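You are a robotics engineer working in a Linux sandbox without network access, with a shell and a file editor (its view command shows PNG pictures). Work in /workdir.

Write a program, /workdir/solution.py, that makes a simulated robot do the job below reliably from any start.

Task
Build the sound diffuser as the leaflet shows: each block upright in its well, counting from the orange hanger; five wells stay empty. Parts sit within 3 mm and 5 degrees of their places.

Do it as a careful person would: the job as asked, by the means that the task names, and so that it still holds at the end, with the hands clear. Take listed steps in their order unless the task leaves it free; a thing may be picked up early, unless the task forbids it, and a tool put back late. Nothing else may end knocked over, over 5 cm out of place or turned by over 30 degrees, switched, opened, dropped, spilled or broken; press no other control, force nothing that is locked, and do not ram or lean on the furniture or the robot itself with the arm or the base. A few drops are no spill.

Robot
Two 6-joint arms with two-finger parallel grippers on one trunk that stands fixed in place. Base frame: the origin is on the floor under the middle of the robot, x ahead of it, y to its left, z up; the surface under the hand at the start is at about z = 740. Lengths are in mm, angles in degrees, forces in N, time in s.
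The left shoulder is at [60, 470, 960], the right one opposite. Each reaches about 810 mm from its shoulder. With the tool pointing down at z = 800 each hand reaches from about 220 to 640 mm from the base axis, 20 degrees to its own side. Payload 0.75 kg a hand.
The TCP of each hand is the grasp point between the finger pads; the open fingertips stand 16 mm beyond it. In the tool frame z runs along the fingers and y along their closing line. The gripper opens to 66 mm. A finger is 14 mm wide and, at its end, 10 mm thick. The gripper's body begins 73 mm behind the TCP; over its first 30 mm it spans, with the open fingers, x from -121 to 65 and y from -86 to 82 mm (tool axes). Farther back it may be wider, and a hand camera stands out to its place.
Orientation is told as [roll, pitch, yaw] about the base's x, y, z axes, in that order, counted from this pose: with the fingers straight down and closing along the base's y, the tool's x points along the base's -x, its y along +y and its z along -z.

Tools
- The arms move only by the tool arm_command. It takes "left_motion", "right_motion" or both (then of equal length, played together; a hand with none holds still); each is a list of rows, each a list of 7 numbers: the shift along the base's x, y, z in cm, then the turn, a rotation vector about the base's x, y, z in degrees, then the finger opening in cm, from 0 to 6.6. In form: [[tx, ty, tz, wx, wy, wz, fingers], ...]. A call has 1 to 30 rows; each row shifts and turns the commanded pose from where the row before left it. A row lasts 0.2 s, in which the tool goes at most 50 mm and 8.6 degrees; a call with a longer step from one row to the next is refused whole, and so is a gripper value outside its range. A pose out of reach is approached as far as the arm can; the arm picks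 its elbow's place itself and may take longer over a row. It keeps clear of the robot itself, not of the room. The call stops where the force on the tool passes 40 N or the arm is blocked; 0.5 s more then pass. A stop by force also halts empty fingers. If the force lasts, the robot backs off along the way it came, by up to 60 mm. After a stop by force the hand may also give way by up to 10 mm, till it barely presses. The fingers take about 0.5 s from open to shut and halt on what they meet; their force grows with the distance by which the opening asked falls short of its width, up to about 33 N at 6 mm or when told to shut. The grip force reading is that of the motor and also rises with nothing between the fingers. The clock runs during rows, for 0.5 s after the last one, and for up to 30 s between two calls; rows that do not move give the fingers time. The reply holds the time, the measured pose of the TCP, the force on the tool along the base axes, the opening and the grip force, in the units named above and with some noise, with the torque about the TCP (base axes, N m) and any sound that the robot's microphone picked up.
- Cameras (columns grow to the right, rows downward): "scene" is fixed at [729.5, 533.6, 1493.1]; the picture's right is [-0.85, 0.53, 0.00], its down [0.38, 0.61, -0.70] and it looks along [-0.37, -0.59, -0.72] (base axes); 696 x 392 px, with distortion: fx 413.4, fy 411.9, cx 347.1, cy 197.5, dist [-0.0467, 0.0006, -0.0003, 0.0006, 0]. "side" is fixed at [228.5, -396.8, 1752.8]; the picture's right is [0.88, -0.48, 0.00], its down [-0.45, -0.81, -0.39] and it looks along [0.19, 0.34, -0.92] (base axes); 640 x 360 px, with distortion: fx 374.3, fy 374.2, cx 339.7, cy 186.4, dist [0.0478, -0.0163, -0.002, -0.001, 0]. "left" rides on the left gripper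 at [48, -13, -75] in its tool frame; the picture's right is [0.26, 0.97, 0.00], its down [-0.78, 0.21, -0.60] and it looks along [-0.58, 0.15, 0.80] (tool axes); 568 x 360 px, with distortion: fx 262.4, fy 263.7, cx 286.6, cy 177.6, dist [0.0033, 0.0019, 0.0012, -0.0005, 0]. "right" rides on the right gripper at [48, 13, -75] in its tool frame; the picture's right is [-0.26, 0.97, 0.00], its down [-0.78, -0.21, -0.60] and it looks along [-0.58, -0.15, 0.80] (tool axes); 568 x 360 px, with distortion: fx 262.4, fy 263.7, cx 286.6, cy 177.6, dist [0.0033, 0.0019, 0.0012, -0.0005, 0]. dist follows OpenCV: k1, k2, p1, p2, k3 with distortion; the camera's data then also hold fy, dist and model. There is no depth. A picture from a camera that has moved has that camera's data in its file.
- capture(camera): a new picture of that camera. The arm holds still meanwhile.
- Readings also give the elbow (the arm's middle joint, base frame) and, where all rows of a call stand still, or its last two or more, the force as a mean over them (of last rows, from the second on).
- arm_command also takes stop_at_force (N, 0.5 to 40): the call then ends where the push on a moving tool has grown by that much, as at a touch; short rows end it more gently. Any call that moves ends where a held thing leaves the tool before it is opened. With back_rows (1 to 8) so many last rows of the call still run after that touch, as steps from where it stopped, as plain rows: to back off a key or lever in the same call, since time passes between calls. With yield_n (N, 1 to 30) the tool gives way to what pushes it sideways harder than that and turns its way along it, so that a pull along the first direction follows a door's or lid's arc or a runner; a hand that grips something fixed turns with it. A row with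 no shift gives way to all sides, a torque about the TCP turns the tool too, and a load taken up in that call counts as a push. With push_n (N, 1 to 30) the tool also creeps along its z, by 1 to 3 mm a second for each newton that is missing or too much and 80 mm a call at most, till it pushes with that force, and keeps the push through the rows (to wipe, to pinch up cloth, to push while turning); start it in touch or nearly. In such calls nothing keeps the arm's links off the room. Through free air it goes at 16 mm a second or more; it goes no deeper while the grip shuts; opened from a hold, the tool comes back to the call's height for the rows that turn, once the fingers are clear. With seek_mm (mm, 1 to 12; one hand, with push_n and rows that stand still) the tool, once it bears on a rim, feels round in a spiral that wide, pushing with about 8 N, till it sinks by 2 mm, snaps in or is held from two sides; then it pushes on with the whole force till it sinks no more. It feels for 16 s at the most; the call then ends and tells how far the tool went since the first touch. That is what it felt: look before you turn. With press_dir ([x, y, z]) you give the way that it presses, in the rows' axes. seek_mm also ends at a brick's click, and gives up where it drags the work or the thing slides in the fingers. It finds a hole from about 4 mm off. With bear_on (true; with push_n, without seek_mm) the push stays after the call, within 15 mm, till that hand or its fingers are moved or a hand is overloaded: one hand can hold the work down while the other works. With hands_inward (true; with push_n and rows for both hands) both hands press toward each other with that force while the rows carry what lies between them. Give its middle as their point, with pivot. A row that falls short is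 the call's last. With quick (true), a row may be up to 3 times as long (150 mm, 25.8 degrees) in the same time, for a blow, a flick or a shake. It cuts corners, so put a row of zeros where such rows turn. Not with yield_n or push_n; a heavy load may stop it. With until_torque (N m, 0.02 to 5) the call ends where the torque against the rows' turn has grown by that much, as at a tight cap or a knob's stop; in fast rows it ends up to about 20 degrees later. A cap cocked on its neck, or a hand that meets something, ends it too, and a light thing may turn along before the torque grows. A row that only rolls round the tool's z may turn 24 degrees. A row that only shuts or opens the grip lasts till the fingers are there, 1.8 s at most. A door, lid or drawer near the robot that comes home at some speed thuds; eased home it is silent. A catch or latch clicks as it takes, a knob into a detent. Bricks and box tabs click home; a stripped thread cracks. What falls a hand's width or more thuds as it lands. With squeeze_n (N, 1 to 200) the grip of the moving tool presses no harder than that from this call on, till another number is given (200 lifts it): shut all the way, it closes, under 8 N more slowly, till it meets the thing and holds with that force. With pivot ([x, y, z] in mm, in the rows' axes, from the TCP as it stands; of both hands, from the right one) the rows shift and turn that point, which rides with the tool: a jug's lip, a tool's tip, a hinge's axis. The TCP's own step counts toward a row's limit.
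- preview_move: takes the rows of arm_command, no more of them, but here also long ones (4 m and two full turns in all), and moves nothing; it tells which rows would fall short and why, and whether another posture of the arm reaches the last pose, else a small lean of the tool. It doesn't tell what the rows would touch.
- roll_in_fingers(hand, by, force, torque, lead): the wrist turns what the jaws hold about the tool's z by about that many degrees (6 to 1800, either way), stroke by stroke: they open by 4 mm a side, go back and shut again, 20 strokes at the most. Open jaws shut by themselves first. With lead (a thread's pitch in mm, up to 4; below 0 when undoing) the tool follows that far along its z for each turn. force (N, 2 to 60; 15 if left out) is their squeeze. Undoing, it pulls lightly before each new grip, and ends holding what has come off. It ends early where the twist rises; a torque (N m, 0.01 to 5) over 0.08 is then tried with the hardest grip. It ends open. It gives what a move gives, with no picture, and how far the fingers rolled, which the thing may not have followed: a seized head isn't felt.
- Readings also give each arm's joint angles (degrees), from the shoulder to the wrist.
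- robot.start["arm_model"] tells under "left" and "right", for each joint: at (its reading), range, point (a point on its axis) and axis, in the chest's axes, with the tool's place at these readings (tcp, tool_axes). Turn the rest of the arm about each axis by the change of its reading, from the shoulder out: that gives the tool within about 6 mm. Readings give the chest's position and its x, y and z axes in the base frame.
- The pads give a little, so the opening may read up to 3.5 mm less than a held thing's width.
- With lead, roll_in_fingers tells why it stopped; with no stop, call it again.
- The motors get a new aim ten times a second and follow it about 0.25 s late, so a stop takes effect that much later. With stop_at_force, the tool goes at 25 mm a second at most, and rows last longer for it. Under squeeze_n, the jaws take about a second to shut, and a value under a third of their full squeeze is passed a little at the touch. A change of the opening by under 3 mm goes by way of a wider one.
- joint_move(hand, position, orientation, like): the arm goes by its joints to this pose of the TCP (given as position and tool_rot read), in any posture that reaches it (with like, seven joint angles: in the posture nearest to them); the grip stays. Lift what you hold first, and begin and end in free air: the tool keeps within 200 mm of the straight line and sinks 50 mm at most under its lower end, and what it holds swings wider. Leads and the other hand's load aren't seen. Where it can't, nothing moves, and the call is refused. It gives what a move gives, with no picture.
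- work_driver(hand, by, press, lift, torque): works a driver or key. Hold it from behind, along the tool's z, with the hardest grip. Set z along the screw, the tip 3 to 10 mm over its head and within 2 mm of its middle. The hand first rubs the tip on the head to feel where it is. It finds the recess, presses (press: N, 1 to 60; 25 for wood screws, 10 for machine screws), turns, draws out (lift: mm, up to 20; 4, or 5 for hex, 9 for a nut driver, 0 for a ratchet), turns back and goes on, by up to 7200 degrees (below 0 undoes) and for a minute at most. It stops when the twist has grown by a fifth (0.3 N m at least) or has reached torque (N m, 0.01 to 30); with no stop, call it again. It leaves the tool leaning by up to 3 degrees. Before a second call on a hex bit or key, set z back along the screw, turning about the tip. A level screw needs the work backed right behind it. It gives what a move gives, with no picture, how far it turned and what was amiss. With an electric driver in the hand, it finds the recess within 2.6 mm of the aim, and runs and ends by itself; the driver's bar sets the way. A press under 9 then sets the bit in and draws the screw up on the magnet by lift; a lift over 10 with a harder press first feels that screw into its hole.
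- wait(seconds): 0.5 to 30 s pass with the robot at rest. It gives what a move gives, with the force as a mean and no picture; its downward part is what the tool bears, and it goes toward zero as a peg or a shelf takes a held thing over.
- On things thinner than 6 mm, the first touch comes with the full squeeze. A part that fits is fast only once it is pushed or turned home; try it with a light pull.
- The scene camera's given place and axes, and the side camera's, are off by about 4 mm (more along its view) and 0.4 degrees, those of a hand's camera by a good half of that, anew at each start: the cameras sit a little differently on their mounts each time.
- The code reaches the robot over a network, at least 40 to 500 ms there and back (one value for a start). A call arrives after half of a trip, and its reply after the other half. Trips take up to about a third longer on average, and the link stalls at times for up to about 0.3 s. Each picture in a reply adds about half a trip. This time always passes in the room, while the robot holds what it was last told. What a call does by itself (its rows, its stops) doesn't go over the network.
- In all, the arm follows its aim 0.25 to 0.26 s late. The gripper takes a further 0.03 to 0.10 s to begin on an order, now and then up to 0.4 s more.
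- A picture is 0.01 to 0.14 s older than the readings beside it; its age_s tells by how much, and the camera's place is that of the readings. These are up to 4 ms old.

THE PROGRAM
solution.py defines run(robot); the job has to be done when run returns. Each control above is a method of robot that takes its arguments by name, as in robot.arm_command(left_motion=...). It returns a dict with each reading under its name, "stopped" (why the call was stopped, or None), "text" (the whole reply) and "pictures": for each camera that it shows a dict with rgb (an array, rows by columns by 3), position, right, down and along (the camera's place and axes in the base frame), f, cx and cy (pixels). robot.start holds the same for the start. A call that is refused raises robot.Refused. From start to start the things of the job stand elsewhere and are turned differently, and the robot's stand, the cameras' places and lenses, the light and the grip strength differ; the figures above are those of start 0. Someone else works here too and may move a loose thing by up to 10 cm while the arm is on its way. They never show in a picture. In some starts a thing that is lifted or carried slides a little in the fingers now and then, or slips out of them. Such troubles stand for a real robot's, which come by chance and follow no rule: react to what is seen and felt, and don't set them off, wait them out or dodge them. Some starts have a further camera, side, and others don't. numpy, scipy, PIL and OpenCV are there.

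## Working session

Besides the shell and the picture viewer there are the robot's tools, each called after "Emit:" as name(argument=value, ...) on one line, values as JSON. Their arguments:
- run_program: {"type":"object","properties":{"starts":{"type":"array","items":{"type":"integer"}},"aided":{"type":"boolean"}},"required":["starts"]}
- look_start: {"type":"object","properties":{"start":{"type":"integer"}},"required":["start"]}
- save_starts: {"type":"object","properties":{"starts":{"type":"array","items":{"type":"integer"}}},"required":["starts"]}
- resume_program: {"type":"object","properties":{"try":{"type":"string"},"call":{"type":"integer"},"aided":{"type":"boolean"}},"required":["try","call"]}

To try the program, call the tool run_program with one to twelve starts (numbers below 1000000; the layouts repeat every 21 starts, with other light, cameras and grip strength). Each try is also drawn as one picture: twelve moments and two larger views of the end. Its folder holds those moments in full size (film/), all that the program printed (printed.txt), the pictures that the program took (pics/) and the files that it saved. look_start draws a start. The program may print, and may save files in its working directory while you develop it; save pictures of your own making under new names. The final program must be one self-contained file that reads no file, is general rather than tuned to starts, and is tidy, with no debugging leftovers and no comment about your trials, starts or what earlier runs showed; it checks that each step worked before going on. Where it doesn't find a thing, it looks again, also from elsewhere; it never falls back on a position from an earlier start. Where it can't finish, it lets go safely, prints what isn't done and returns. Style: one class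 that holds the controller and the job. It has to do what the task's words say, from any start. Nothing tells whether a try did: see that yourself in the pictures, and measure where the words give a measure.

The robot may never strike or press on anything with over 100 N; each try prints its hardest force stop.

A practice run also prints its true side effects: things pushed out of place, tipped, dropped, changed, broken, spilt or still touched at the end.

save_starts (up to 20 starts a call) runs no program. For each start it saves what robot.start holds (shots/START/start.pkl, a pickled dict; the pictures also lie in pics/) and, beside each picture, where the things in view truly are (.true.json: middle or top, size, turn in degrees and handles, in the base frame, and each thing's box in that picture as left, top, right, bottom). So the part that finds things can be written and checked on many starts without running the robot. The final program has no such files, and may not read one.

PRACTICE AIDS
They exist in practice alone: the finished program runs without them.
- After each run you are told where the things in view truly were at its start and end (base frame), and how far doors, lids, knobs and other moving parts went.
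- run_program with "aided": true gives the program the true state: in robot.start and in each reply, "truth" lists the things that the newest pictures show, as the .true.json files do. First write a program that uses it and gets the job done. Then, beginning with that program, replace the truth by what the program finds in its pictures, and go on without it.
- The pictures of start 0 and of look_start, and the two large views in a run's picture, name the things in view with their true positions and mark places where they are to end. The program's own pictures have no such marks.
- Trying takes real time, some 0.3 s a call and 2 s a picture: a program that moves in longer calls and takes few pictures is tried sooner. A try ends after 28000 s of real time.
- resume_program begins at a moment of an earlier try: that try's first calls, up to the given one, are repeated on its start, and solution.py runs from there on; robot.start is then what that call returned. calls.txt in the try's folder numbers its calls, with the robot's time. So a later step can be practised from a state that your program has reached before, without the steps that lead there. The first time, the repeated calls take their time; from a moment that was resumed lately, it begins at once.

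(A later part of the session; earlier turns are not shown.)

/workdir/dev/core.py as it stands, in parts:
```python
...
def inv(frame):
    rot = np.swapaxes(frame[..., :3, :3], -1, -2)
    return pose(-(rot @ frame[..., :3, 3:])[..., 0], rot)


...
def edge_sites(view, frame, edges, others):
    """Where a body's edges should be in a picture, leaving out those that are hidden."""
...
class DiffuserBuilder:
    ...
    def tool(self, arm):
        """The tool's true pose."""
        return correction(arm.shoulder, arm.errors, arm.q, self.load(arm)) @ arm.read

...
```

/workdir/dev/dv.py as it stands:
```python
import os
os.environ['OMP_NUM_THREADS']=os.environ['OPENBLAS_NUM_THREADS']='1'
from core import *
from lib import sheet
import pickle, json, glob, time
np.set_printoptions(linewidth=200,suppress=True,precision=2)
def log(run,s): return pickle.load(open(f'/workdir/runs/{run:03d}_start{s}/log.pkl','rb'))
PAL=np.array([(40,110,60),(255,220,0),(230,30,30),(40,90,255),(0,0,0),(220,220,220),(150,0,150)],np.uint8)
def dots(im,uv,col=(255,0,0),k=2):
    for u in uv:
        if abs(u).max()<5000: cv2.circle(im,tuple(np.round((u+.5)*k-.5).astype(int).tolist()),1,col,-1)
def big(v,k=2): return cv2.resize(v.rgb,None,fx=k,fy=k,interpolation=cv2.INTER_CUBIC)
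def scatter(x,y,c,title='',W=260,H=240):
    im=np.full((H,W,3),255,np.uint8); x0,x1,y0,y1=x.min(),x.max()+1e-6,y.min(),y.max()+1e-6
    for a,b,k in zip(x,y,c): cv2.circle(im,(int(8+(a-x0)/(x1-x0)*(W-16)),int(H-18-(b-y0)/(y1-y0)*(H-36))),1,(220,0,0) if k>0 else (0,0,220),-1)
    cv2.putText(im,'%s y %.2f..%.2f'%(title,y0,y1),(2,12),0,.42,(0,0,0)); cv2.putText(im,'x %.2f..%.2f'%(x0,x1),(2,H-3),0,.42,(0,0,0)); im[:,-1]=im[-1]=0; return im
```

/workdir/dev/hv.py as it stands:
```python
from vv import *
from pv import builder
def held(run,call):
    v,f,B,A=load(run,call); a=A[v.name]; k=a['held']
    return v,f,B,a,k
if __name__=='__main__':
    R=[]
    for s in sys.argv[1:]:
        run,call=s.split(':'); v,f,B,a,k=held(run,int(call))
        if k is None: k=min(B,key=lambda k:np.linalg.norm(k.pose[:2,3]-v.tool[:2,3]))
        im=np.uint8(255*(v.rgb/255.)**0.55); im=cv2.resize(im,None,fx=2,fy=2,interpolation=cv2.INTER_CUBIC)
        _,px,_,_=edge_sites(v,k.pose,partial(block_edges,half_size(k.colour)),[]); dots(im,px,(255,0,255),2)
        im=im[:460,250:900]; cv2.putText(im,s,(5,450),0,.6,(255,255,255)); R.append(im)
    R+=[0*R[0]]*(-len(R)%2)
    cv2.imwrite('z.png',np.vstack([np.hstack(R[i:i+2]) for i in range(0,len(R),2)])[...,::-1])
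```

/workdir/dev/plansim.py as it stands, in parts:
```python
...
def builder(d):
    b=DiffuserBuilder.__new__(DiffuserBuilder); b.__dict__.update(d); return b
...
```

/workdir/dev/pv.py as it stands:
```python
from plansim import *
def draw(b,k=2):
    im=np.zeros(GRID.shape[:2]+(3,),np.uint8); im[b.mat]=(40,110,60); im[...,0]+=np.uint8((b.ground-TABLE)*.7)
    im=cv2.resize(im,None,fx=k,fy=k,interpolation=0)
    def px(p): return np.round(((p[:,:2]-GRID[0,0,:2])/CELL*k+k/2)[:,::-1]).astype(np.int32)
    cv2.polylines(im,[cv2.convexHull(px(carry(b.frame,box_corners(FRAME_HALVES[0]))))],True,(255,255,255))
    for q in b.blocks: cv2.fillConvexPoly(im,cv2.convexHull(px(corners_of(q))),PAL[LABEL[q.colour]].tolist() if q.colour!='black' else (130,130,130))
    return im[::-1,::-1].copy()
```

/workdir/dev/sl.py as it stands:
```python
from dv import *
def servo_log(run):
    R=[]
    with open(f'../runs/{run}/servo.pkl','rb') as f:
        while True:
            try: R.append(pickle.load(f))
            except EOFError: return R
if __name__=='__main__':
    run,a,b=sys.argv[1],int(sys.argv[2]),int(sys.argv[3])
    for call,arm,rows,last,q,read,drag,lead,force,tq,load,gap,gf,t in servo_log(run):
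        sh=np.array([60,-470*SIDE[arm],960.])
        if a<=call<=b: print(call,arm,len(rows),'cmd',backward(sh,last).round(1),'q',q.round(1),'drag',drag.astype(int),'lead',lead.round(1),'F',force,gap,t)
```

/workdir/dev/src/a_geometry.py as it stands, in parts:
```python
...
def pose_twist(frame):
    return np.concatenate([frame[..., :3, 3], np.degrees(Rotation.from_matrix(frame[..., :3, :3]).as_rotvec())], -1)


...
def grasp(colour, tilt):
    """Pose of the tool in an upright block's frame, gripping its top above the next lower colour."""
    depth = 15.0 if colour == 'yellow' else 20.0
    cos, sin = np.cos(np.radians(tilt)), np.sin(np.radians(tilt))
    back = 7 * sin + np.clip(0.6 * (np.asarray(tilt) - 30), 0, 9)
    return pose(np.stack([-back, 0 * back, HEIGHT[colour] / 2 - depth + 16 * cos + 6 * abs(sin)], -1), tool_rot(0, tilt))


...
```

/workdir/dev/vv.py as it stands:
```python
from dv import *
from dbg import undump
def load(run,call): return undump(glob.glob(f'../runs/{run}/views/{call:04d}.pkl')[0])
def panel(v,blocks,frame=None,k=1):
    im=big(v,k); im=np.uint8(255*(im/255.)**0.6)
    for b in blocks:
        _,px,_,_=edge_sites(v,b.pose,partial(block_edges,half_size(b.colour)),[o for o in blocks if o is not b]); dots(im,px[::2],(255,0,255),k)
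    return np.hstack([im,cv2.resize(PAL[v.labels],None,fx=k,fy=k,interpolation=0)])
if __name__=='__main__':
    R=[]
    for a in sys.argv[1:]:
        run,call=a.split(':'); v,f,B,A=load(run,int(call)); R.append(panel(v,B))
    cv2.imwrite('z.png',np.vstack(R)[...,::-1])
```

```bash
cd /workdir/dev && head -4 ../runs/017_start22/out.txt | cut -c1-200;  awk '$1>=92 && $1<200' ../runs/017_start22/out.txt | grep -v "found" | cut -c1-170; grep -h "calibrated\|frame \[.*\] [-0-9.]* \[" ../runs/01[67]*/out.txt | cut -c1-200
```

```text
  28 calibrated left 12 12 [ 0.3 -0.3 -0.5 -0.5 -0.4 -5.6  0.   0.  -0.3 -0.1  1.8  2.3 -3.6  0.1  0.1  0.4  0.4  0.6 -0.1  0.1  0. ]
  54 calibrated right 12 12 [ 0.  -0.7 -0.1  0.1  2.3 -0.2  0.   0.  -0.3 -0.4 12.2  3.3 -2.7 -0.   0.6 -0.2  0.6 -3.8 -0.1  0.2  0.1]
  58 frame [470.  24. 769.] 0.0 [76. -9.  4. -5.]
  92   found black [ 447.9 -166.3  791.7] [ 0. -0.  1.] [667   5] True
  92 survey [5, 5, 5, 5]
  92 MOVE yellow right tilt 20.0 open 54.0 from [301. -34.] 98 to ((0, 4), array([-1,  1])) 90 cost 0.9
  94   strangers 0 0 454
  96   confirm [ 0.1 -0.8  0.2  0.   0.  -0.4] 79 80 1.00
  97    settle [-0.8 -0.6  0.5] [-0.  0.  0.] F [-3.3 -7.2  3.1]
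  99   gripped 37.0 lies [ 0.8  0.4  0.4 -0.1 -0.3  0.3] fit [ 1.4  0.6 -0.1  0.1 -0.7  0.3] 55 59
 102   grip [-0.5 -0.1  0.8 -0.1 -0.5  0.1] 59 60 1.00 0 slide 1.0  
 102   frame [ 0.4 -0.2  0.1] 128 130 [0.1 0.1 0.1] 0 40
 104    settle [0.2 0.5 3.7] [ 0.4 -0.4 -0. ] F [1.4 1.8 2.9]
 105    settle [2.  0.2 3.6] [ 0.2 -0.5 -0.3] F [-2.1 -1.8  1.3]
 106    settle [-1.  -0.3  0. ] [-0.   0.3  0.1] F [-16.8 -11.4   0.2]
 107   grip [-0.5 -0.9 -0.2  0.1  0.5  0. ] 57 60 0.50 0 slide 1.1  
 108    low back [-1.7  0.6] depth -9.4 rot [-0.3  0.3 -0.1] F [-0.3  1.1  1.1]
 109    hover back [2.9 3.4] depth -7.0 rot [-6.  -6.  -0.3] F [2.8 2.3 2.4]
 110    dip back [2.7 3.3] depth 1.2 rot [-5.9 -6.  -0.4] F [-0.3 -0.4  1.9]
 111    dip back [2.7 2.8] depth 2.5 rot [-5.9 -6.  -0.4] F [ 0.2 -0.7  4.4]
 112    slide back [ 0.4 -0.1] depth 3.1 rot [-6.2 -6.  -0.7] F [-7.1 -7.9  4.3]
 113    down back [ 0.6 -0.3] depth 3.7 rot [-6.1 -6.1 -0.7] F [ 8.7  3.  10. ]
 115    settle [1.4 2.3 2.3] [ 0.4 -0.2 -0.2] F [18.4 12.8 -2.9]
 116    settle [ 0.3  0.1 -3.2] [ 0.  -0.  -0.1] F [19.8 14.5 -3.6]
 117    settle [ 0.7 -0.5  0.5] [-0.1 -0.2 -0.1] F [13.3  8.3 -3.7]
 118   grip [-0.8 -1.   0.5  0.1  0.1 -0.1] 48 58 0.48 0 slide 1.4  
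 119    low back [-1.6  0.9] depth -13.7 rot [0.1 0.2 0. ] F [-9.8 -6.6  2.1]
 120    hover back [2.  4.8] depth -6.4 rot [-6.3 -5.8 -0.1] F [2.2 0.5 2.1]
 121    aim back [0.1 3.1] depth -2.4 rot [-6.5 -5.5 -0.1] F [-14.8 -12.1   0.9]
 122    aim back [0.7 2.7] depth -1.7 rot [-6.5 -5.5 -0.1] F [-15.  -13.1   0.8]
 123    aim back [1.5 1.7] depth -2.1 rot [-6.5 -5.5 -0. ] F [-15.4 -13.4   1. ]
 124    dip back [2.4 1.2] depth 0.7 rot [-6.4 -5.6 -0.1] F [-10.1  -8.    2.5]
 125    dip back [3.7 0.1] depth 0.6 rot [-6.2 -5.9 -0.2] F [2.8 1.2 1.3]
 126    dip back [3.4 0.3] depth 2.1 rot [-6.3 -5.8 -0.1] F [-5.6 -5.   2.8]
 127    slide back [3.5 0.1] depth 2.2 rot [-6.5 -5.9 -0.5] F [-14.4 -13.7   4.3]
 128    more back [ 3.8 -0.1] depth 2.6 rot [-6.4 -6.2 -0.7] F [13.1  6.2  5.8]
 129    more back [ 3.7 -0.2] depth 2.8 rot [-6.2 -6.6 -1.3] F [15.2  7.2  3.8]
 130    down back [ 3.6 -0.2] depth 3.1 rot [-6.2 -6.6 -1.3] F [12.4  4.7  6.9]
 131    down back [ 3.8 -0.2] depth 3.3 rot [-6.  -6.9 -1.4] F [10.3  1.6 10.4]
 135   grip [-0.1 -0.4 -0.2  0.  -0.4  0.1] 58 59 1.00 0 slide 0.5  
 135   frame [-0.3  0.3  0. ] 127 127 [0.1 0.1 0.1] 0 40
 137    settle [0.7 0.2 2.6] [ 0.  -0.2 -0.1] F [0.4 0.5 2.7]
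 138   grip [-0.2 -0.9 -0.7  0.1  0.5 -0.1] 56 59 0.48 0 slide 1.1  
 139    low back [-1.   0.3] depth -10.3 rot [-0.3  0.   0. ] F [6.8 5.8 0.7]
 140    hover back [2.6 3.9] depth -6.3 rot [-6.  -5.9 -0.3] F [3.6 3.  2.6]
 141    aim back [0.5 3.7] depth -3.4 rot [-6.3 -5.6 -0.2] F [-11.8 -10.3   0.8]
 142    aim back [0.3 3.2] depth -1.9 rot [-6.4 -5.4 -0.1] F [-15.4 -12.7   1.2]
 143    aim back [2.  1.9] depth -1.2 rot [-6.4 -5.4 -0.1] F [-14.4 -12.2   1.4]
 144    dip back [2.8 1. ] depth -0.9 rot [-6.2 -5.7 -0.1] F [-6.9 -5.2  2.3]
 145    dip back [3.4 0.4] depth 2.0 rot [-6.1 -5.8 -0.3] F [2.5 1.5 2.7]
 146    slide back [3.5 0.3] depth 2.3 rot [-6.5 -5.9 -0.8] F [-0.8 -4.6  3.3]
 147    more back [3.7 0.1] depth 2.6 rot [-6.4 -6.1 -1. ] F [12.   6.   6.8]
 148    more back [3.7 0.2] depth 2.8 rot [-6.3 -6.3 -1.4] F [13.6  6.2  4.7]
 149    down back [3.7 0. ] depth 3.3 rot [-6.2 -6.6 -1.6] F [ 0.8 -4.7  6.9]
 150    down back [ 3.9 -0.2] depth 3.6 rot [-6.1 -6.8 -1.6] F [10.7  1.5 10.2]
 152    settle [0.  1.3 1. ] [ 0.2 -0.1 -0. ] F [-0.4 -1.2 -4.6]
 153   grip [-0.4 -1.  -0.   0.1  0.  -0. ] 51 59 0.48 0 slide 1.1  
 154    low back [-0.7 -0. ] depth -13.3 rot [0.1 0.1 0.1] F [4.2 3.9 1.5]
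 155    hover back [1.3 4.8] depth -0.8 rot [-6.  -5.8 -0.2] F [8.5 5.2 0.2]
 159   grip [ 0.2 -0.2 -0.2 -0.  -0.5  0. ] 57 59 1.00 0 slide 0.4  
 159   frame [-0.1 -0.   0. ] 127 128 [0.1 0.1 0.1] 0 40
 161    settle [-0.4  0.2  2.2] [0.1 0.1 0.1] F [0.6 1.8 3.2]
 162   grip [-0.2 -0.9 -0.5  0.   0.4 -0. ] 58 59 0.49 0 slide 1.0  
 163    low back [-1.2 -0.4] depth -11.5 rot [-0.1  0.1  0.2] F [3.3 2.3 1.4]
 164    hover back [2.3 5.2] depth -2.4 rot [-6.1 -6.  -0.3] F [7.2 4.2 0.5]
 165    aim back [-0.7  4. ] depth -2.5 rot [-6.2 -5.7 -0.2] F [-14.6 -11.2   0.9]
 166    aim back [1.5 1.9] depth -2.1 rot [-6.2 -5.6 -0.2] F [-15.6 -13.2   1.2]
 167    dip back [1.6 1.6] depth 2.0 rot [-6.2 -5.5 -0.1] F [-15.6 -12.1   1.5]
 168    slide back [1.3 0.3] depth 2.5 rot [-6.6 -5.7 -0.6] F [-13.7 -15.1   1.6]
 169    down back [2.4 0.2] depth 2.7 rot [-6.6 -5.9 -0.6] F [4.3 0.1 6.7]
 170    down back [ 3.2 -0.4] depth 3.2 rot [-6.5 -6.2 -0.6] F [ 5.3  0.1 11.3]
 172    settle [-1.6  1.  -1.8] [0.1 0.3 0.2] F [ 0.4  1.  -5.1]
 173   grip [-0.4 -0.8 -0.5  0.   0.2 -0. ] 56 60 0.50 0 slide 1.0  
 174    low back [-1.5 -0.2] depth -11.2 rot [ 0.1  0.4 -0.2] F [5.7 4.  1.4]
 175    hover back [-0.5  5. ] depth -4.4 rot [-6.4 -5.4 -0.1] F [-13.  -11.4   1.4]
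 176    aim back [2.  2.5] depth -3.8 rot [-6.4 -5.4 -0.1] F [-15.7 -13.    1. ]
 177    dip back [4.6 0.2] depth -0.7 rot [-5.9 -6.  -0.2] F [4.  2.9 2.2]
 178    dip back [ 4.5 -0.1] depth 1.2 rot [-5.9 -6.  -0.3] F [3.6 2.9 3.1]
 179    dip back [ 3.8 -0.1] depth 2.5 rot [-5.9 -5.9 -0.3] F [-3.1 -4.1  3.8]
 180    slide back [ 4.1 -0.3] depth 2.7 rot [-6.1 -6.  -0.6] F [4.7 0.  5.4]
 181    more back [ 4.3 -0.4] depth 3.0 rot [-6.  -6.3 -0.9] F [12.3  5.8  6.4]
 182    more back [ 3.7 -0.1] depth 3.1 rot [-5.7 -6.7 -1.4] F [15.2  8.4  4.2]
 183    down back [ 3.5 -0.2] depth 3.4 rot [-5.7 -6.8 -1.5] F [11.3  4.7  6.2]
 184    down back [ 3.6 -0.3] depth 3.8 rot [-5.6 -7.  -1.6] F [10.   2.   9.5]
 188   grip [-0.1 -0.  -2.1  0.1  1.  -0.1] 49 59 1.00 0 slide 2.2 SLID 
 188   frame [0.4 0.4 0. ] 126 128 [0.1 0.1 0.1] 0 40
 190    settle [ 0.7 -0.2  1.8] [ 0.3 -0.2 -0.3] F [-1.6 -0.5  3.1]
 191   grip [-0.1 -0.8 -0.9  0.1 -1.4 -0.1] 49 60 0.80 1 slide 1.3  
 192    low back [-0.1 -0.3] depth -15.6 rot [ 0.1  0.1 -0. ] F [-16.5 -11.4   1.1]
 193    hover back [2.4 3.9] depth -5.3 rot [-6.2 -6.2 -0.2] F [3.8 2.4 2.3]
 194    aim back [0.5 3.9] depth -2.1 rot [-6.6 -5.9 -0.2] F [-13.2 -11.3   1.6]
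 195    aim back [1.6 2.7] depth -1.0 rot [-6.6 -5.8 -0.2] F [-15.4 -12.9   0.7]
 196    dip back [1.6 2.2] depth 2.8 rot [-6.7 -5.8 -0.1] F [-15.  -12.3   1.4]
 197    slide back [1.3 0.6] depth 3.1 rot [-6.8 -6.  -0.7] F [-0.9 -2.1  2.6]
 198    down back [1.6 0.4] depth 3.3 rot [-6.8 -6.1 -0.7] F [ 2.8 -1.6  5. ]
 199    down back [2.6 0.4] depth 3.6 rot [-6.8 -6.4 -0.8] F [ 6.1  0.2 11.4]
  28 calibrated left 12 12 [-0.6 -0.7  0.5  3.1  1.1 -0.3  0.  -0.1 -0.4 -0.1  6.6 -5.6 -2.9  0.6  0.3 -1.2 -0.5 -3.9  0.  -0.1 -0. ]
  54 calibrated right 12 12 [ 0.9 -0.1  0.1 -3.1  0.   4.2  0.  -0.  -0.2 -0.2  1.7  3.3 -3.  -0.2 -0.2 -0.6  1.2 -5.1 -0.3  0.1  0.1]
  58 frame [468.  20. 769.] 0.0 [78.  -7.   3.  -6.5]
  28 calibrated left 12 12 [-1.3 -0.5  0.   4.5 -0.   0.4  0.  -0.  -0.2 -0.1 -9.3 -4.3 -4.   0.4  0.1 -1.   0.4  1.9  0.1 -0.  -0. ]
  54 calibrated right 12 12 [  0.3   0.1  -0.2  -0.8  -1.4  -0.9   0.   -0.   -0.4  -0.3 -13.6   2.8  -1.6  -0.2  -0.    2.5   0.8  -7.4  -0.3   0.1   0. ]
  58 frame [458.  22. 769.] 0.0 [71.5  6.   3.  -4. ]
  28 calibrated left 12 12 [ 0.2 -0.7 -0.1 -0.4  2.6 -0.6  0.  -0.  -0.5 -0.3 11.3 -0.5 -2.9  0.2  0.6 -0.2 -0.5  1.  -0.2  0.1  0.1]
  54 calibrated right 12 12 [ 0.2 -0.4  0.2 -0.3 -0.2  4.5  0.  -0.  -0.1 -0.3  5.3  0.2 -2.4  0.1  0.1  0.5 -0.7  2.1 -0.  -0.2 -0.1]
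  58 frame [520.  70. 769.] 0.0 [74. -5.  1. -1.]
  28 calibrated left 12 12 [ 0.5 -0.2  0.2 -1.4  0.3  1.9  0.  -0.  -0.1 -0.1  1.1  5.6 -2.8 -0.1 -0.2 -0.9  1.5 -0.4 -0.3 -0.   0. ]
  54 calibrated right 12 12 [ 1.5 -0.1 -0.2 -4.6 -0.6 -2.5  0.  -0.1 -0.1 -0.2 -2.6 10.4 -4.1 -0.2 -0.1 -1.  -0.8 -1.3 -0.2 -0.1 -0.1]
  58 frame [466. -74. 769.] 0.0 [ 66.5 -14.    2.  -11.5]
  28 calibrated left 12 12 [ 0.4 -0.6  0.5 -0.9 -1.4 -1.5  0.  -0.1 -0.1  0.2 -3.  -8.1 -2.2 -0.1  0.3  0.5  0.5 -4.  -0.2  0.  -0. ]
  54 calibrated right 12 12 [-0.8 -0.1 -0.5  2.7  0.2  1.1  0.   0.1  0.  -0.2  1.5 -9.9 -1.8  0.1  0.1 -0.9  0.6 -2.3 -0.  -0.1 -0.1]
  58 frame [468. -88. 769.] 0.0 [69. -8.  0. -2.]
  28 calibrated left 12 12 [ 0.3 -0.3 -0.5 -0.5 -0.4 -5.6  0.   0.  -0.3 -0.1  1.8  2.3 -3.6  0.1  0.1  0.4  0.4  0.6 -0.1  0.1  0. ]
  54 calibrated right 12 12 [ 0.  -0.7 -0.1  0.1  2.3 -0.2  0.   0.  -0.3 -0.4 12.2  3.3 -2.7 -0.   0.6 -0.2  0.6 -3.8 -0.1  0.2  0.1]
  58 frame [470.  24. 769.] 0.0 [76. -9.  4. -5.]
  28 calibrated left 12 12 [ 0.5 -0.2  0.7 -1.3  0.2  1.8  0.  -0.1 -0.1 -0.1  7.6  3.  -1.5 -0.  -0.1  0.4  2.6 -0.9  0.  -0.1 -0.1]
  54 calibrated right 11 12 [  1.5  -0.1   0.1  -4.6  -0.6  -2.4   0.   -0.1  -0.1  -0.1 -38.1   6.   -5.7  -0.1  -0.3  -1.4   1.7   0.6  -0.1  -0.2  -0.1]
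  58 frame [472. -78. 769.] 180.0 [  1. -12.   8.  -9.]
  28 calibrated left 12 12 [ -0.4  -0.6   0.5   1.7   1.    1.8   0.   -0.1  -0.3  -0.1   7.5 -11.1  -3.9   0.2   0.2   1.9  -0.6   4.3   0.    0.2   0.1]
  54 calibrated right 12 12 [ 0.5 -0.3 -0.3 -1.5  1.6  2.6  0.  -0.1 -0.2 -0.1  6.5 -6.4 -3.7 -0.1  0.4  0.2  1.9 -0.7 -0.3 -0.   0. ]
  58 frame [470.  12. 769.] 0.0 [69. -5.  4.  1.]
```

```bash
cd /workdir/dev && cat > cv.py <<'E'
from vv import *
run=sys.argv[1]; R=[]
for c in sys.argv[2:]:
    v,f,B,A=load(run,int(c)); im=np.uint8(255*(v.rgb/255.)**0.7).copy()
    if f is not None:
        _,px,_,_=edge_sites(v,f,lattice_edges,[]); dots(im,px,(255,0,255),1)
    im=cv2.resize(im,(568,360)); cv2.putText(im,c,(5,350),0,.6,(255,255,255)); R.append(im)
R+=[0*R[0]]*(-len(R)%3)
cv2.imwrite('z.png',np.vstack([np.hstack(R[i:i+3]) for i in range(0,len(R),3)])[...,::-1])
E
ls ../runs/017_start30/views | head -32 | tr '\n' ' '; python cv.py 017_start30 3 6 8 32 34 36 38 46 57
```

```text
0003.pkl 0004.pkl 0006.pkl 0008.pkl 0010.pkl 0012.pkl 0014.pkl 0016.pkl 0018.pkl 0020.pkl 0022.pkl 0024.pkl 0026.pkl 0028.pkl 0032.pkl 0034.pkl 0036.pkl 0038.pkl 0040.pkl 0042.pkl 0044.pkl 0046.pkl 0048.pkl 0050.pkl 0052.pkl 0054.pkl 0057.pkl 0058.pkl 0060.pkl 0062.pkl 0064.pkl 0066.pkl 
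```

View /workdir/dev/z.png

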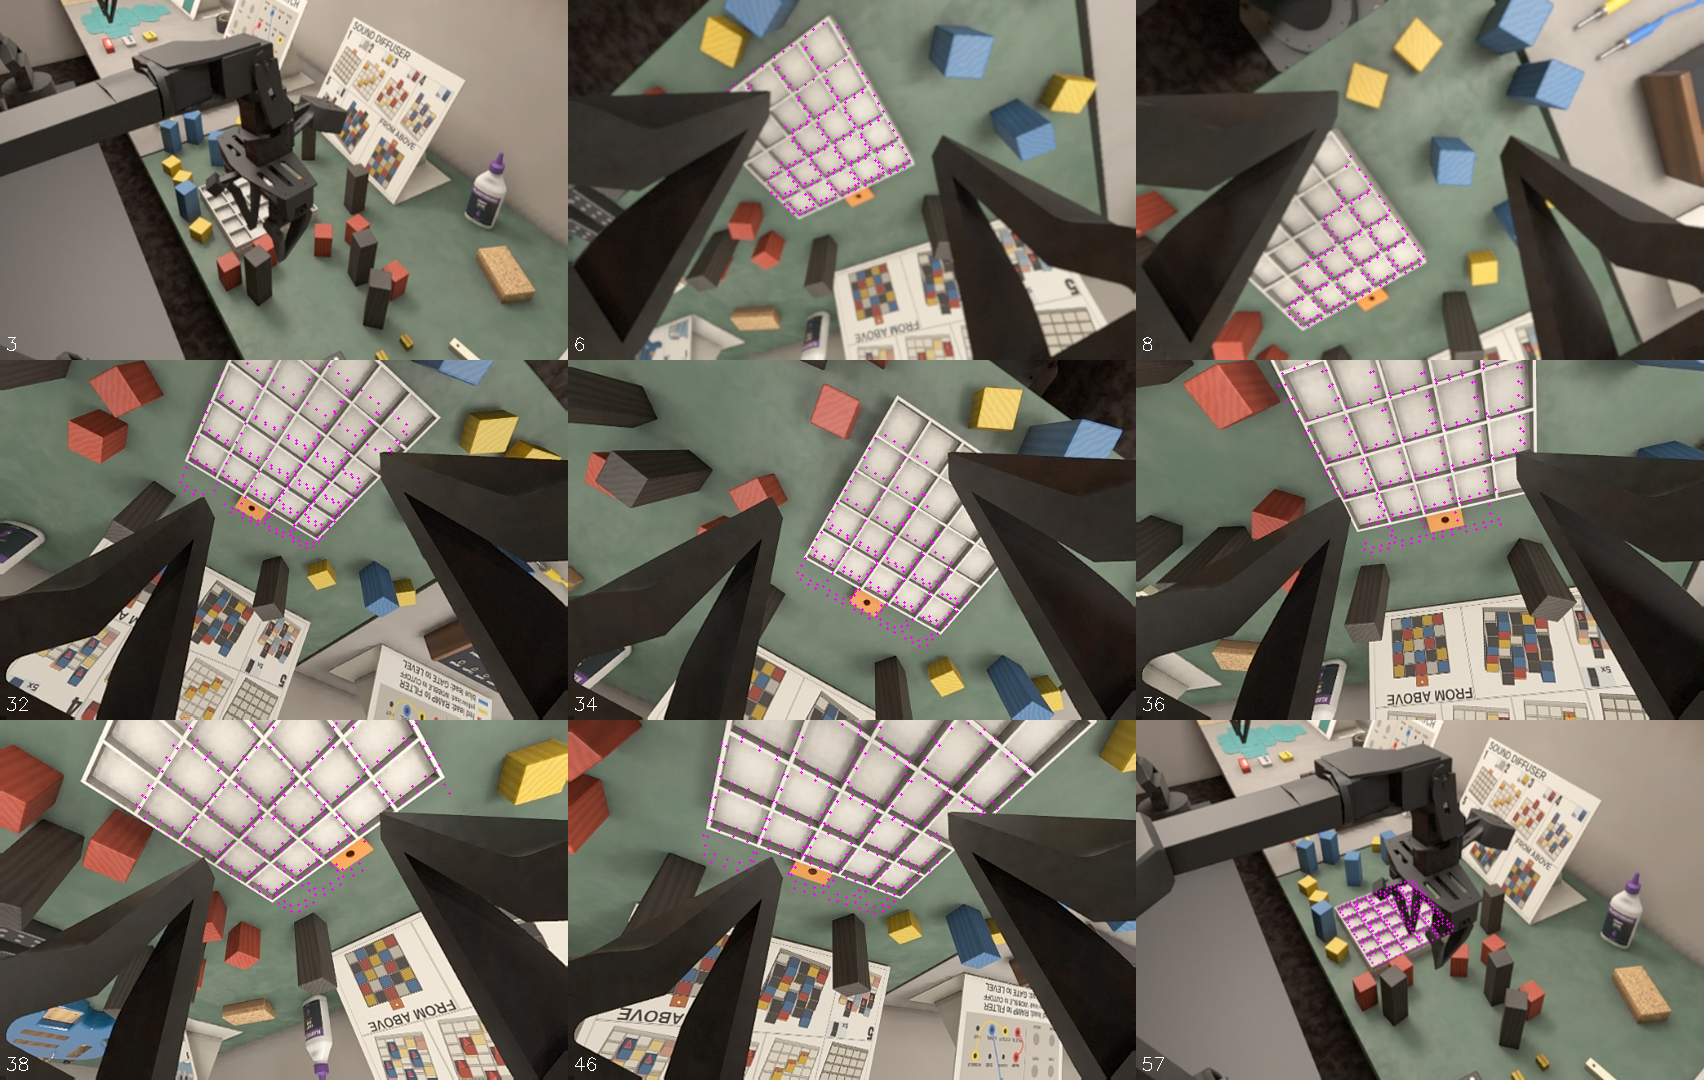

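```bash
cd /workdir/dev && cat > t1.py <<'E'
from vv import *
from pv import builder
run='017_start22'
for c in (99,102,107,118,135,138,153,159,162,173,188,191):
    v,f,B,A=load(run,c); a=Record(**A[v.name]); b=builder(dict(frame=f,blocks=B))
    print(c,'creep',pose_twist(v.tool@inv(b.tool(a)))[3:],(v.tool-b.tool(a))[:3,3].round(2),'grip',pose_twist(grasp('yellow',20)@a.grip).round(1) if a.held else '', 'q',a.q.round(1))
E
python t1.py; python hv.py 017_start22:102 017_start22:107 017_start22:135 017_start22:138; python sl.py 017_start22 104 131 | cut -c1-220
```

```text
99 creep [0.04 0.02 0.  ] [ 0.75 -0.31 -0.3 ] grip  q [ 56.8  34.9 100.3  24.1  29.7 -59.6]
102 creep [-0.   -0.09 -0.  ] [ 0.44 -0.43 -0.03] grip [ 0.6  0.6 -0.5  0.1 -0.3  0.3] q [46.6 29.1 73.  -0.6 76.  56.4]
107 creep [-0.    0.02 -0.01] [ 0.94 -0.61 -0.29] grip [-0.4  0.9  0.1 -0.  -0.7  0.4] q [ 35.   61.7  35.5  16.   70.4 -58. ]
118 creep [-0.04  0.01 -0.03] [ 1.27 -0.43  0.1 ] grip [-0.3  0.9  0.2  0.  -0.3  0.5] q [ 34.9  61.2  36.4  16.   69.4 -58.2]
135 creep [ 0.01  0.02 -0.08] [-0.12 -0.22 -0.12] grip [-0.6  1.1  0.5  0.1 -0.3  0.4] q [46.5 29.5 73.2 -0.6 75.9 56.6]
138 creep [-0.06 -0.01 -0.07] [ 0.92 -0.47 -0.57] grip [-0.8  1.   0.5  0.1 -0.7  0.6] q [ 35.2  61.5  35.5  15.6  70.  -57.5]
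153 creep [ 0.03 -0.01 -0.04] [ 1.08 -0.29 -0.14] grip [-0.5  1.   0.3  0.2 -0.2  0.5] q [ 35.1  61.1  36.7  16.3  69.  -58.2]
159 creep [-0.05 -0.03 -0.05] [ 0.21 -0.17 -0.2 ] grip [-0.6  1.1  0.5  0.3 -0.2  0.6] q [46.6 29.5 73.  -0.7 75.9 56.7]
162 creep [0.03 0.   0.  ] [ 0.88 -0.44 -0.37] grip [-0.7  1.   0.4  0.3 -0.7  0.6] q [ 35.1  61.3  36.1  15.9  69.8 -57.9]
173 creep [-0.   -0.01  0.02] [ 0.73 -0.56 -0.34] grip [-0.5  1.   0.3  0.3 -0.2  0.6] q [ 35.1  61.   37.5  16.4  68.5 -58.5]
188 creep [-0.03 -0.04 -0.07] [ 0.19 -0.06 -0.11] grip [-0.4  1.   0.2  0.4 -0.1  0.6] q [46.6 29.4 72.6 -0.9 75.8 56.7]
191 creep [-0.07  0.01 -0.02] [ 0.79 -0.57 -0.33] grip [-0.8  1.  -1.9  0.4  1.   0.5] q [ 34.7  59.6  39.4  17.5  66.9 -59.2]
104 right 10 cmd [ 34.8  61.   35.1  16.1  70.  -58. ] q [ 35.   60.8  36.6  16.   69.4 -58.1] drag [-1  1  1  1 -1 -1] lead [ 0.1  0.7  0.1 -0.   0.1  0.2] F [1.4 1.8 2.9] 37.0 248.0
105 right 3 cmd [ 34.8  61.1  34.   15.8  70.3 -57.3] q [ 35.   61.5  35.3  15.6  70.  -57.6] drag [-1  1 -1 -1  1  1] lead [ 0.1  0.9 -0.  -0.1  0.2  0.2] F [-2.1 -1.8  1.3] 37.0 249.3
106 right 3 cmd [ 34.8  61.3  34.2  16.2  70.4 -58.1] q [ 35.   61.7  35.5  16.   70.4 -58. ] drag [-1  1 -1  1  1 -1] lead [ 0.1  1.   0.1 -0.   0.3  0.1] F [-16.8 -11.4   0.2] 37.0 250.6
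108 right 3 cmd [ 34.7  61.2  36.7  16.7  68.2 -58.7] q [ 35.   62.   37.4  16.3  68.2 -58.5] drag [-1  1  1  1 -1 -1] lead [ 0.1  1.   0.1 -0.1  0.1  0.2] F [-0.3  1.1  1.1] 37.0 252.3
109 right 11 cmd [ 38.2  59.1  40.4   7.4  64.4 -54.4] q [ 37.7  59.7  40.9   7.1  64.6 -54.6] drag [ 1  1  1  1 -1  1] lead [ 0.1  1.   0.1 -0.1  0.1  0.2] F [2.8 2.3 2.4] 37.0 255.2
110 right 5 cmd [ 38.2  59.8  41.    7.5  63.1 -54.5] q [ 37.7  60.1  41.6   7.2  63.4 -54.6] drag [ 1  1  1  1 -1  1] lead [ 0.1  0.9  0.1 -0.1  0.1  0.1] F [-0.3 -0.4  1.9] 37.0 256.9
111 right 2 cmd [ 38.2  59.9  41.1   7.5  63.  -54.6] q [ 37.8  60.3  41.6   7.2  63.2 -54.6] drag [ 1  1  1  1 -1  1] lead [ 0.1  0.9  0.1 -0.1  0.1  0.1] F [ 0.2 -0.7  4.4] 37.0 258.0
112 right 5 cmd [ 39.1  59.9  41.    7.2  62.9 -53.5] q [ 38.2  60.4  41.3   6.8  63.3 -53.8] drag [ 1  1  1  1 -1  1] lead [ 0.1  0.9  0.1 -0.1  0.1  0.1] F [-7.1 -7.9  4.3] 37.0 259.6
113 right 4 cmd [ 39.3  60.1  41.6   7.2  62.1 -53.4] q [ 38.2  60.4  41.5   6.9  63.  -53.8] drag [ 1  1  1  1 -1  1] lead [ 0.1  0.9  0.1 -0.1  0.1  0.1] F [ 8.7  3.  10. ] 37.0 261.1
114 right 7 cmd [ 34.7  61.2  35.9  16.7  68.3 -58.8] q [ 35.1  61.6  37.4  16.2  67.8 -58.4] drag [-1  1 -1  1  1 -1] lead [ 0.1  0.9  0.1 -0.1  0.1  0.1] F [-7.4 -4.5  1.9] 37.0 263.2
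115 right 3 cmd [ 34.7  59.3  35.3  16.6  69.3 -57.9] q [ 35.   61.5  35.6  16.4  69.5 -58.1] drag [-1 -1 -1  1  1  1] lead [ 0.1  0.9  0.1 -0.1  0.1  0.1] F [18.4 12.8 -2.9] 37.0 264.5
116 right 3 cmd [ 34.7  59.2  36.3  16.3  69.1 -58.6] q [ 34.9  61.4  36.8  16.3  68.8 -58.3] drag [-1 -1  1 -1 -1 -1] lead [ 0.1  0.8  0.3 -0.1 -0.   0. ] F [19.8 14.5 -3.6] 37.0 265.8
117 right 3 cmd [ 34.7  59.1  35.4  16.3  69.5 -57.9] q [ 34.9  61.2  36.4  16.   69.4 -58.2] drag [-1 -1 -1 -1  1  1] lead [ 0.1  0.7  0.2 -0.1  0.2  0. ] F [13.3  8.3 -3.7] 37.0 267.1
119 right 3 cmd [ 34.7  61.   36.8  16.8  68.2 -59. ] q [ 34.9  61.3  38.1  16.7  67.8 -58.9] drag [-1  1  1  1 -1 -1] lead [ 0.1  0.7  0.3  0.   0.2 -0. ] F [-9.8 -6.6  2.1] 37.0 268.8
120 right 11 cmd [ 38.2  59.1  40.5   7.2  64.4 -54.6] q [ 37.7  59.7  41.    7.1  64.6 -54.8] drag [ 1  1  1 -1 -1  1] lead [ 0.1  0.8  0.2 -0.   0.2  0. ] F [2.2 0.5 2.1] 37.0 271.7
121 right 3 cmd [ 38.4  59.7  39.5   7.1  64.7 -54.3] q [ 37.9  60.3  40.5   7.   64.8 -54.5] drag [ 1  1  1 -1 -1  1] lead [ 0.1  0.8  0.2  0.   0.1 -0. ] F [-14.8 -12.1   0.9] 37.0 273.0
122 right 2 cmd [ 38.3  60.4  38.    7.1  65.4 -54.3] q [ 37.9  60.7  39.9   7.   65.1 -54.5] drag [ 1  1  1 -1 -1  1] lead [ 0.1  0.8  0.2  0.   0.1 -0. ] F [-15.  -13.1   0.8] 37.0 274.2
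123 right 2 cmd [ 38.3  60.9  37.1   7.1  65.9 -54.3] q [ 38.   61.2  38.9   6.9  65.7 -54.5] drag [ 1  1  1 -1 -1  1] lead [ 0.1  0.8  0.2  0.   0.1 -0. ] F [-15.4 -13.4   1. ] 37.0 275.3
124 right 3 cmd [ 38.3  61.2  37.4   7.1  65.3 -54.4] q [ 38.   61.5  38.6   7.   65.4 -54.5] drag [ 1  1  1 -1 -1  1] lead [ 0.1  0.8  0.2  0.   0.1 -0. ] F [-10.1  -8.    2.5] 37.0 276.6
125 right 2 cmd [ 38.3  61.3  37.5   7.1  65.1 -54.4] q [ 38.   61.6  38.6   7.   65.  -54.5] drag [ 1  1  1 -1 -1  1] lead [ 0.1  0.8  0.2  0.   0.1 -0. ] F [2.8 1.2 1.3] 37.0 277.6
126 right 2 cmd [ 38.3  61.4  37.6   7.2  64.9 -54.4] q [ 38.   61.7  38.6   6.9  64.9 -54.5] drag [ 1  1  1 -1 -1  1] lead [ 0.1  0.8  0.2  0.   0.1 -0. ] F [-5.6 -5.   2.8] 37.0 278.7
127 right 6 cmd [ 39.2  61.5  37.5   6.9  64.8 -53.4] q [ 38.1  61.7  38.5   6.5  65.  -53.8] drag [ 1  1  1 -1 -1  1] lead [ 0.1  0.8  0.2  0.   0.1 -0. ] F [-14.4 -13.7   4.3] 37.0 280.6
128 right 3 cmd [ 39.6  60.6  39.3   6.8  63.9 -53.1] q [ 38.2  61.4  39.3   6.4  64.2 -53.7] drag [ 1  1  1 -1 -1  1] lead [ 0.1  0.8  0.2  0.   0.1 -0. ] F [13.1  6.2  5.8] 37.0 281.9
129 right 3 cmd [ 39.9  59.7  41.    6.8  63.  -52.8] q [ 38.2  60.7  40.9   6.3  62.9 -53.2] drag [ 1  1  1 -1 -1  1] lead [ 0.1  0.8  0.2  0.   0.1 -0. ] F [15.2  7.2  3.8] 37.0 283.2
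130 right 4 cmd [ 40.1  59.8  41.9   6.7  62.1 -52.7] q [ 38.3  60.5  41.3   6.2  62.5 -53.1] drag [ 1  1  1 -1 -1  1] lead [ 0.1  0.8  0.2  0.   0.1 -0. ] F [12.4  4.7  6.9] 37.0 284.7
131 right 4 cmd [ 40.4  59.9  42.7   6.7  61.2 -52.6] q [ 38.3  60.1  42.1   6.2  61.8 -53.1] drag [ 1  1  1 -1 -1  1] lead [ 0.1  0.8  0.2  0.   0.1 -0. ] F [10.3  1.6 10.4] 37.0 286.2
```

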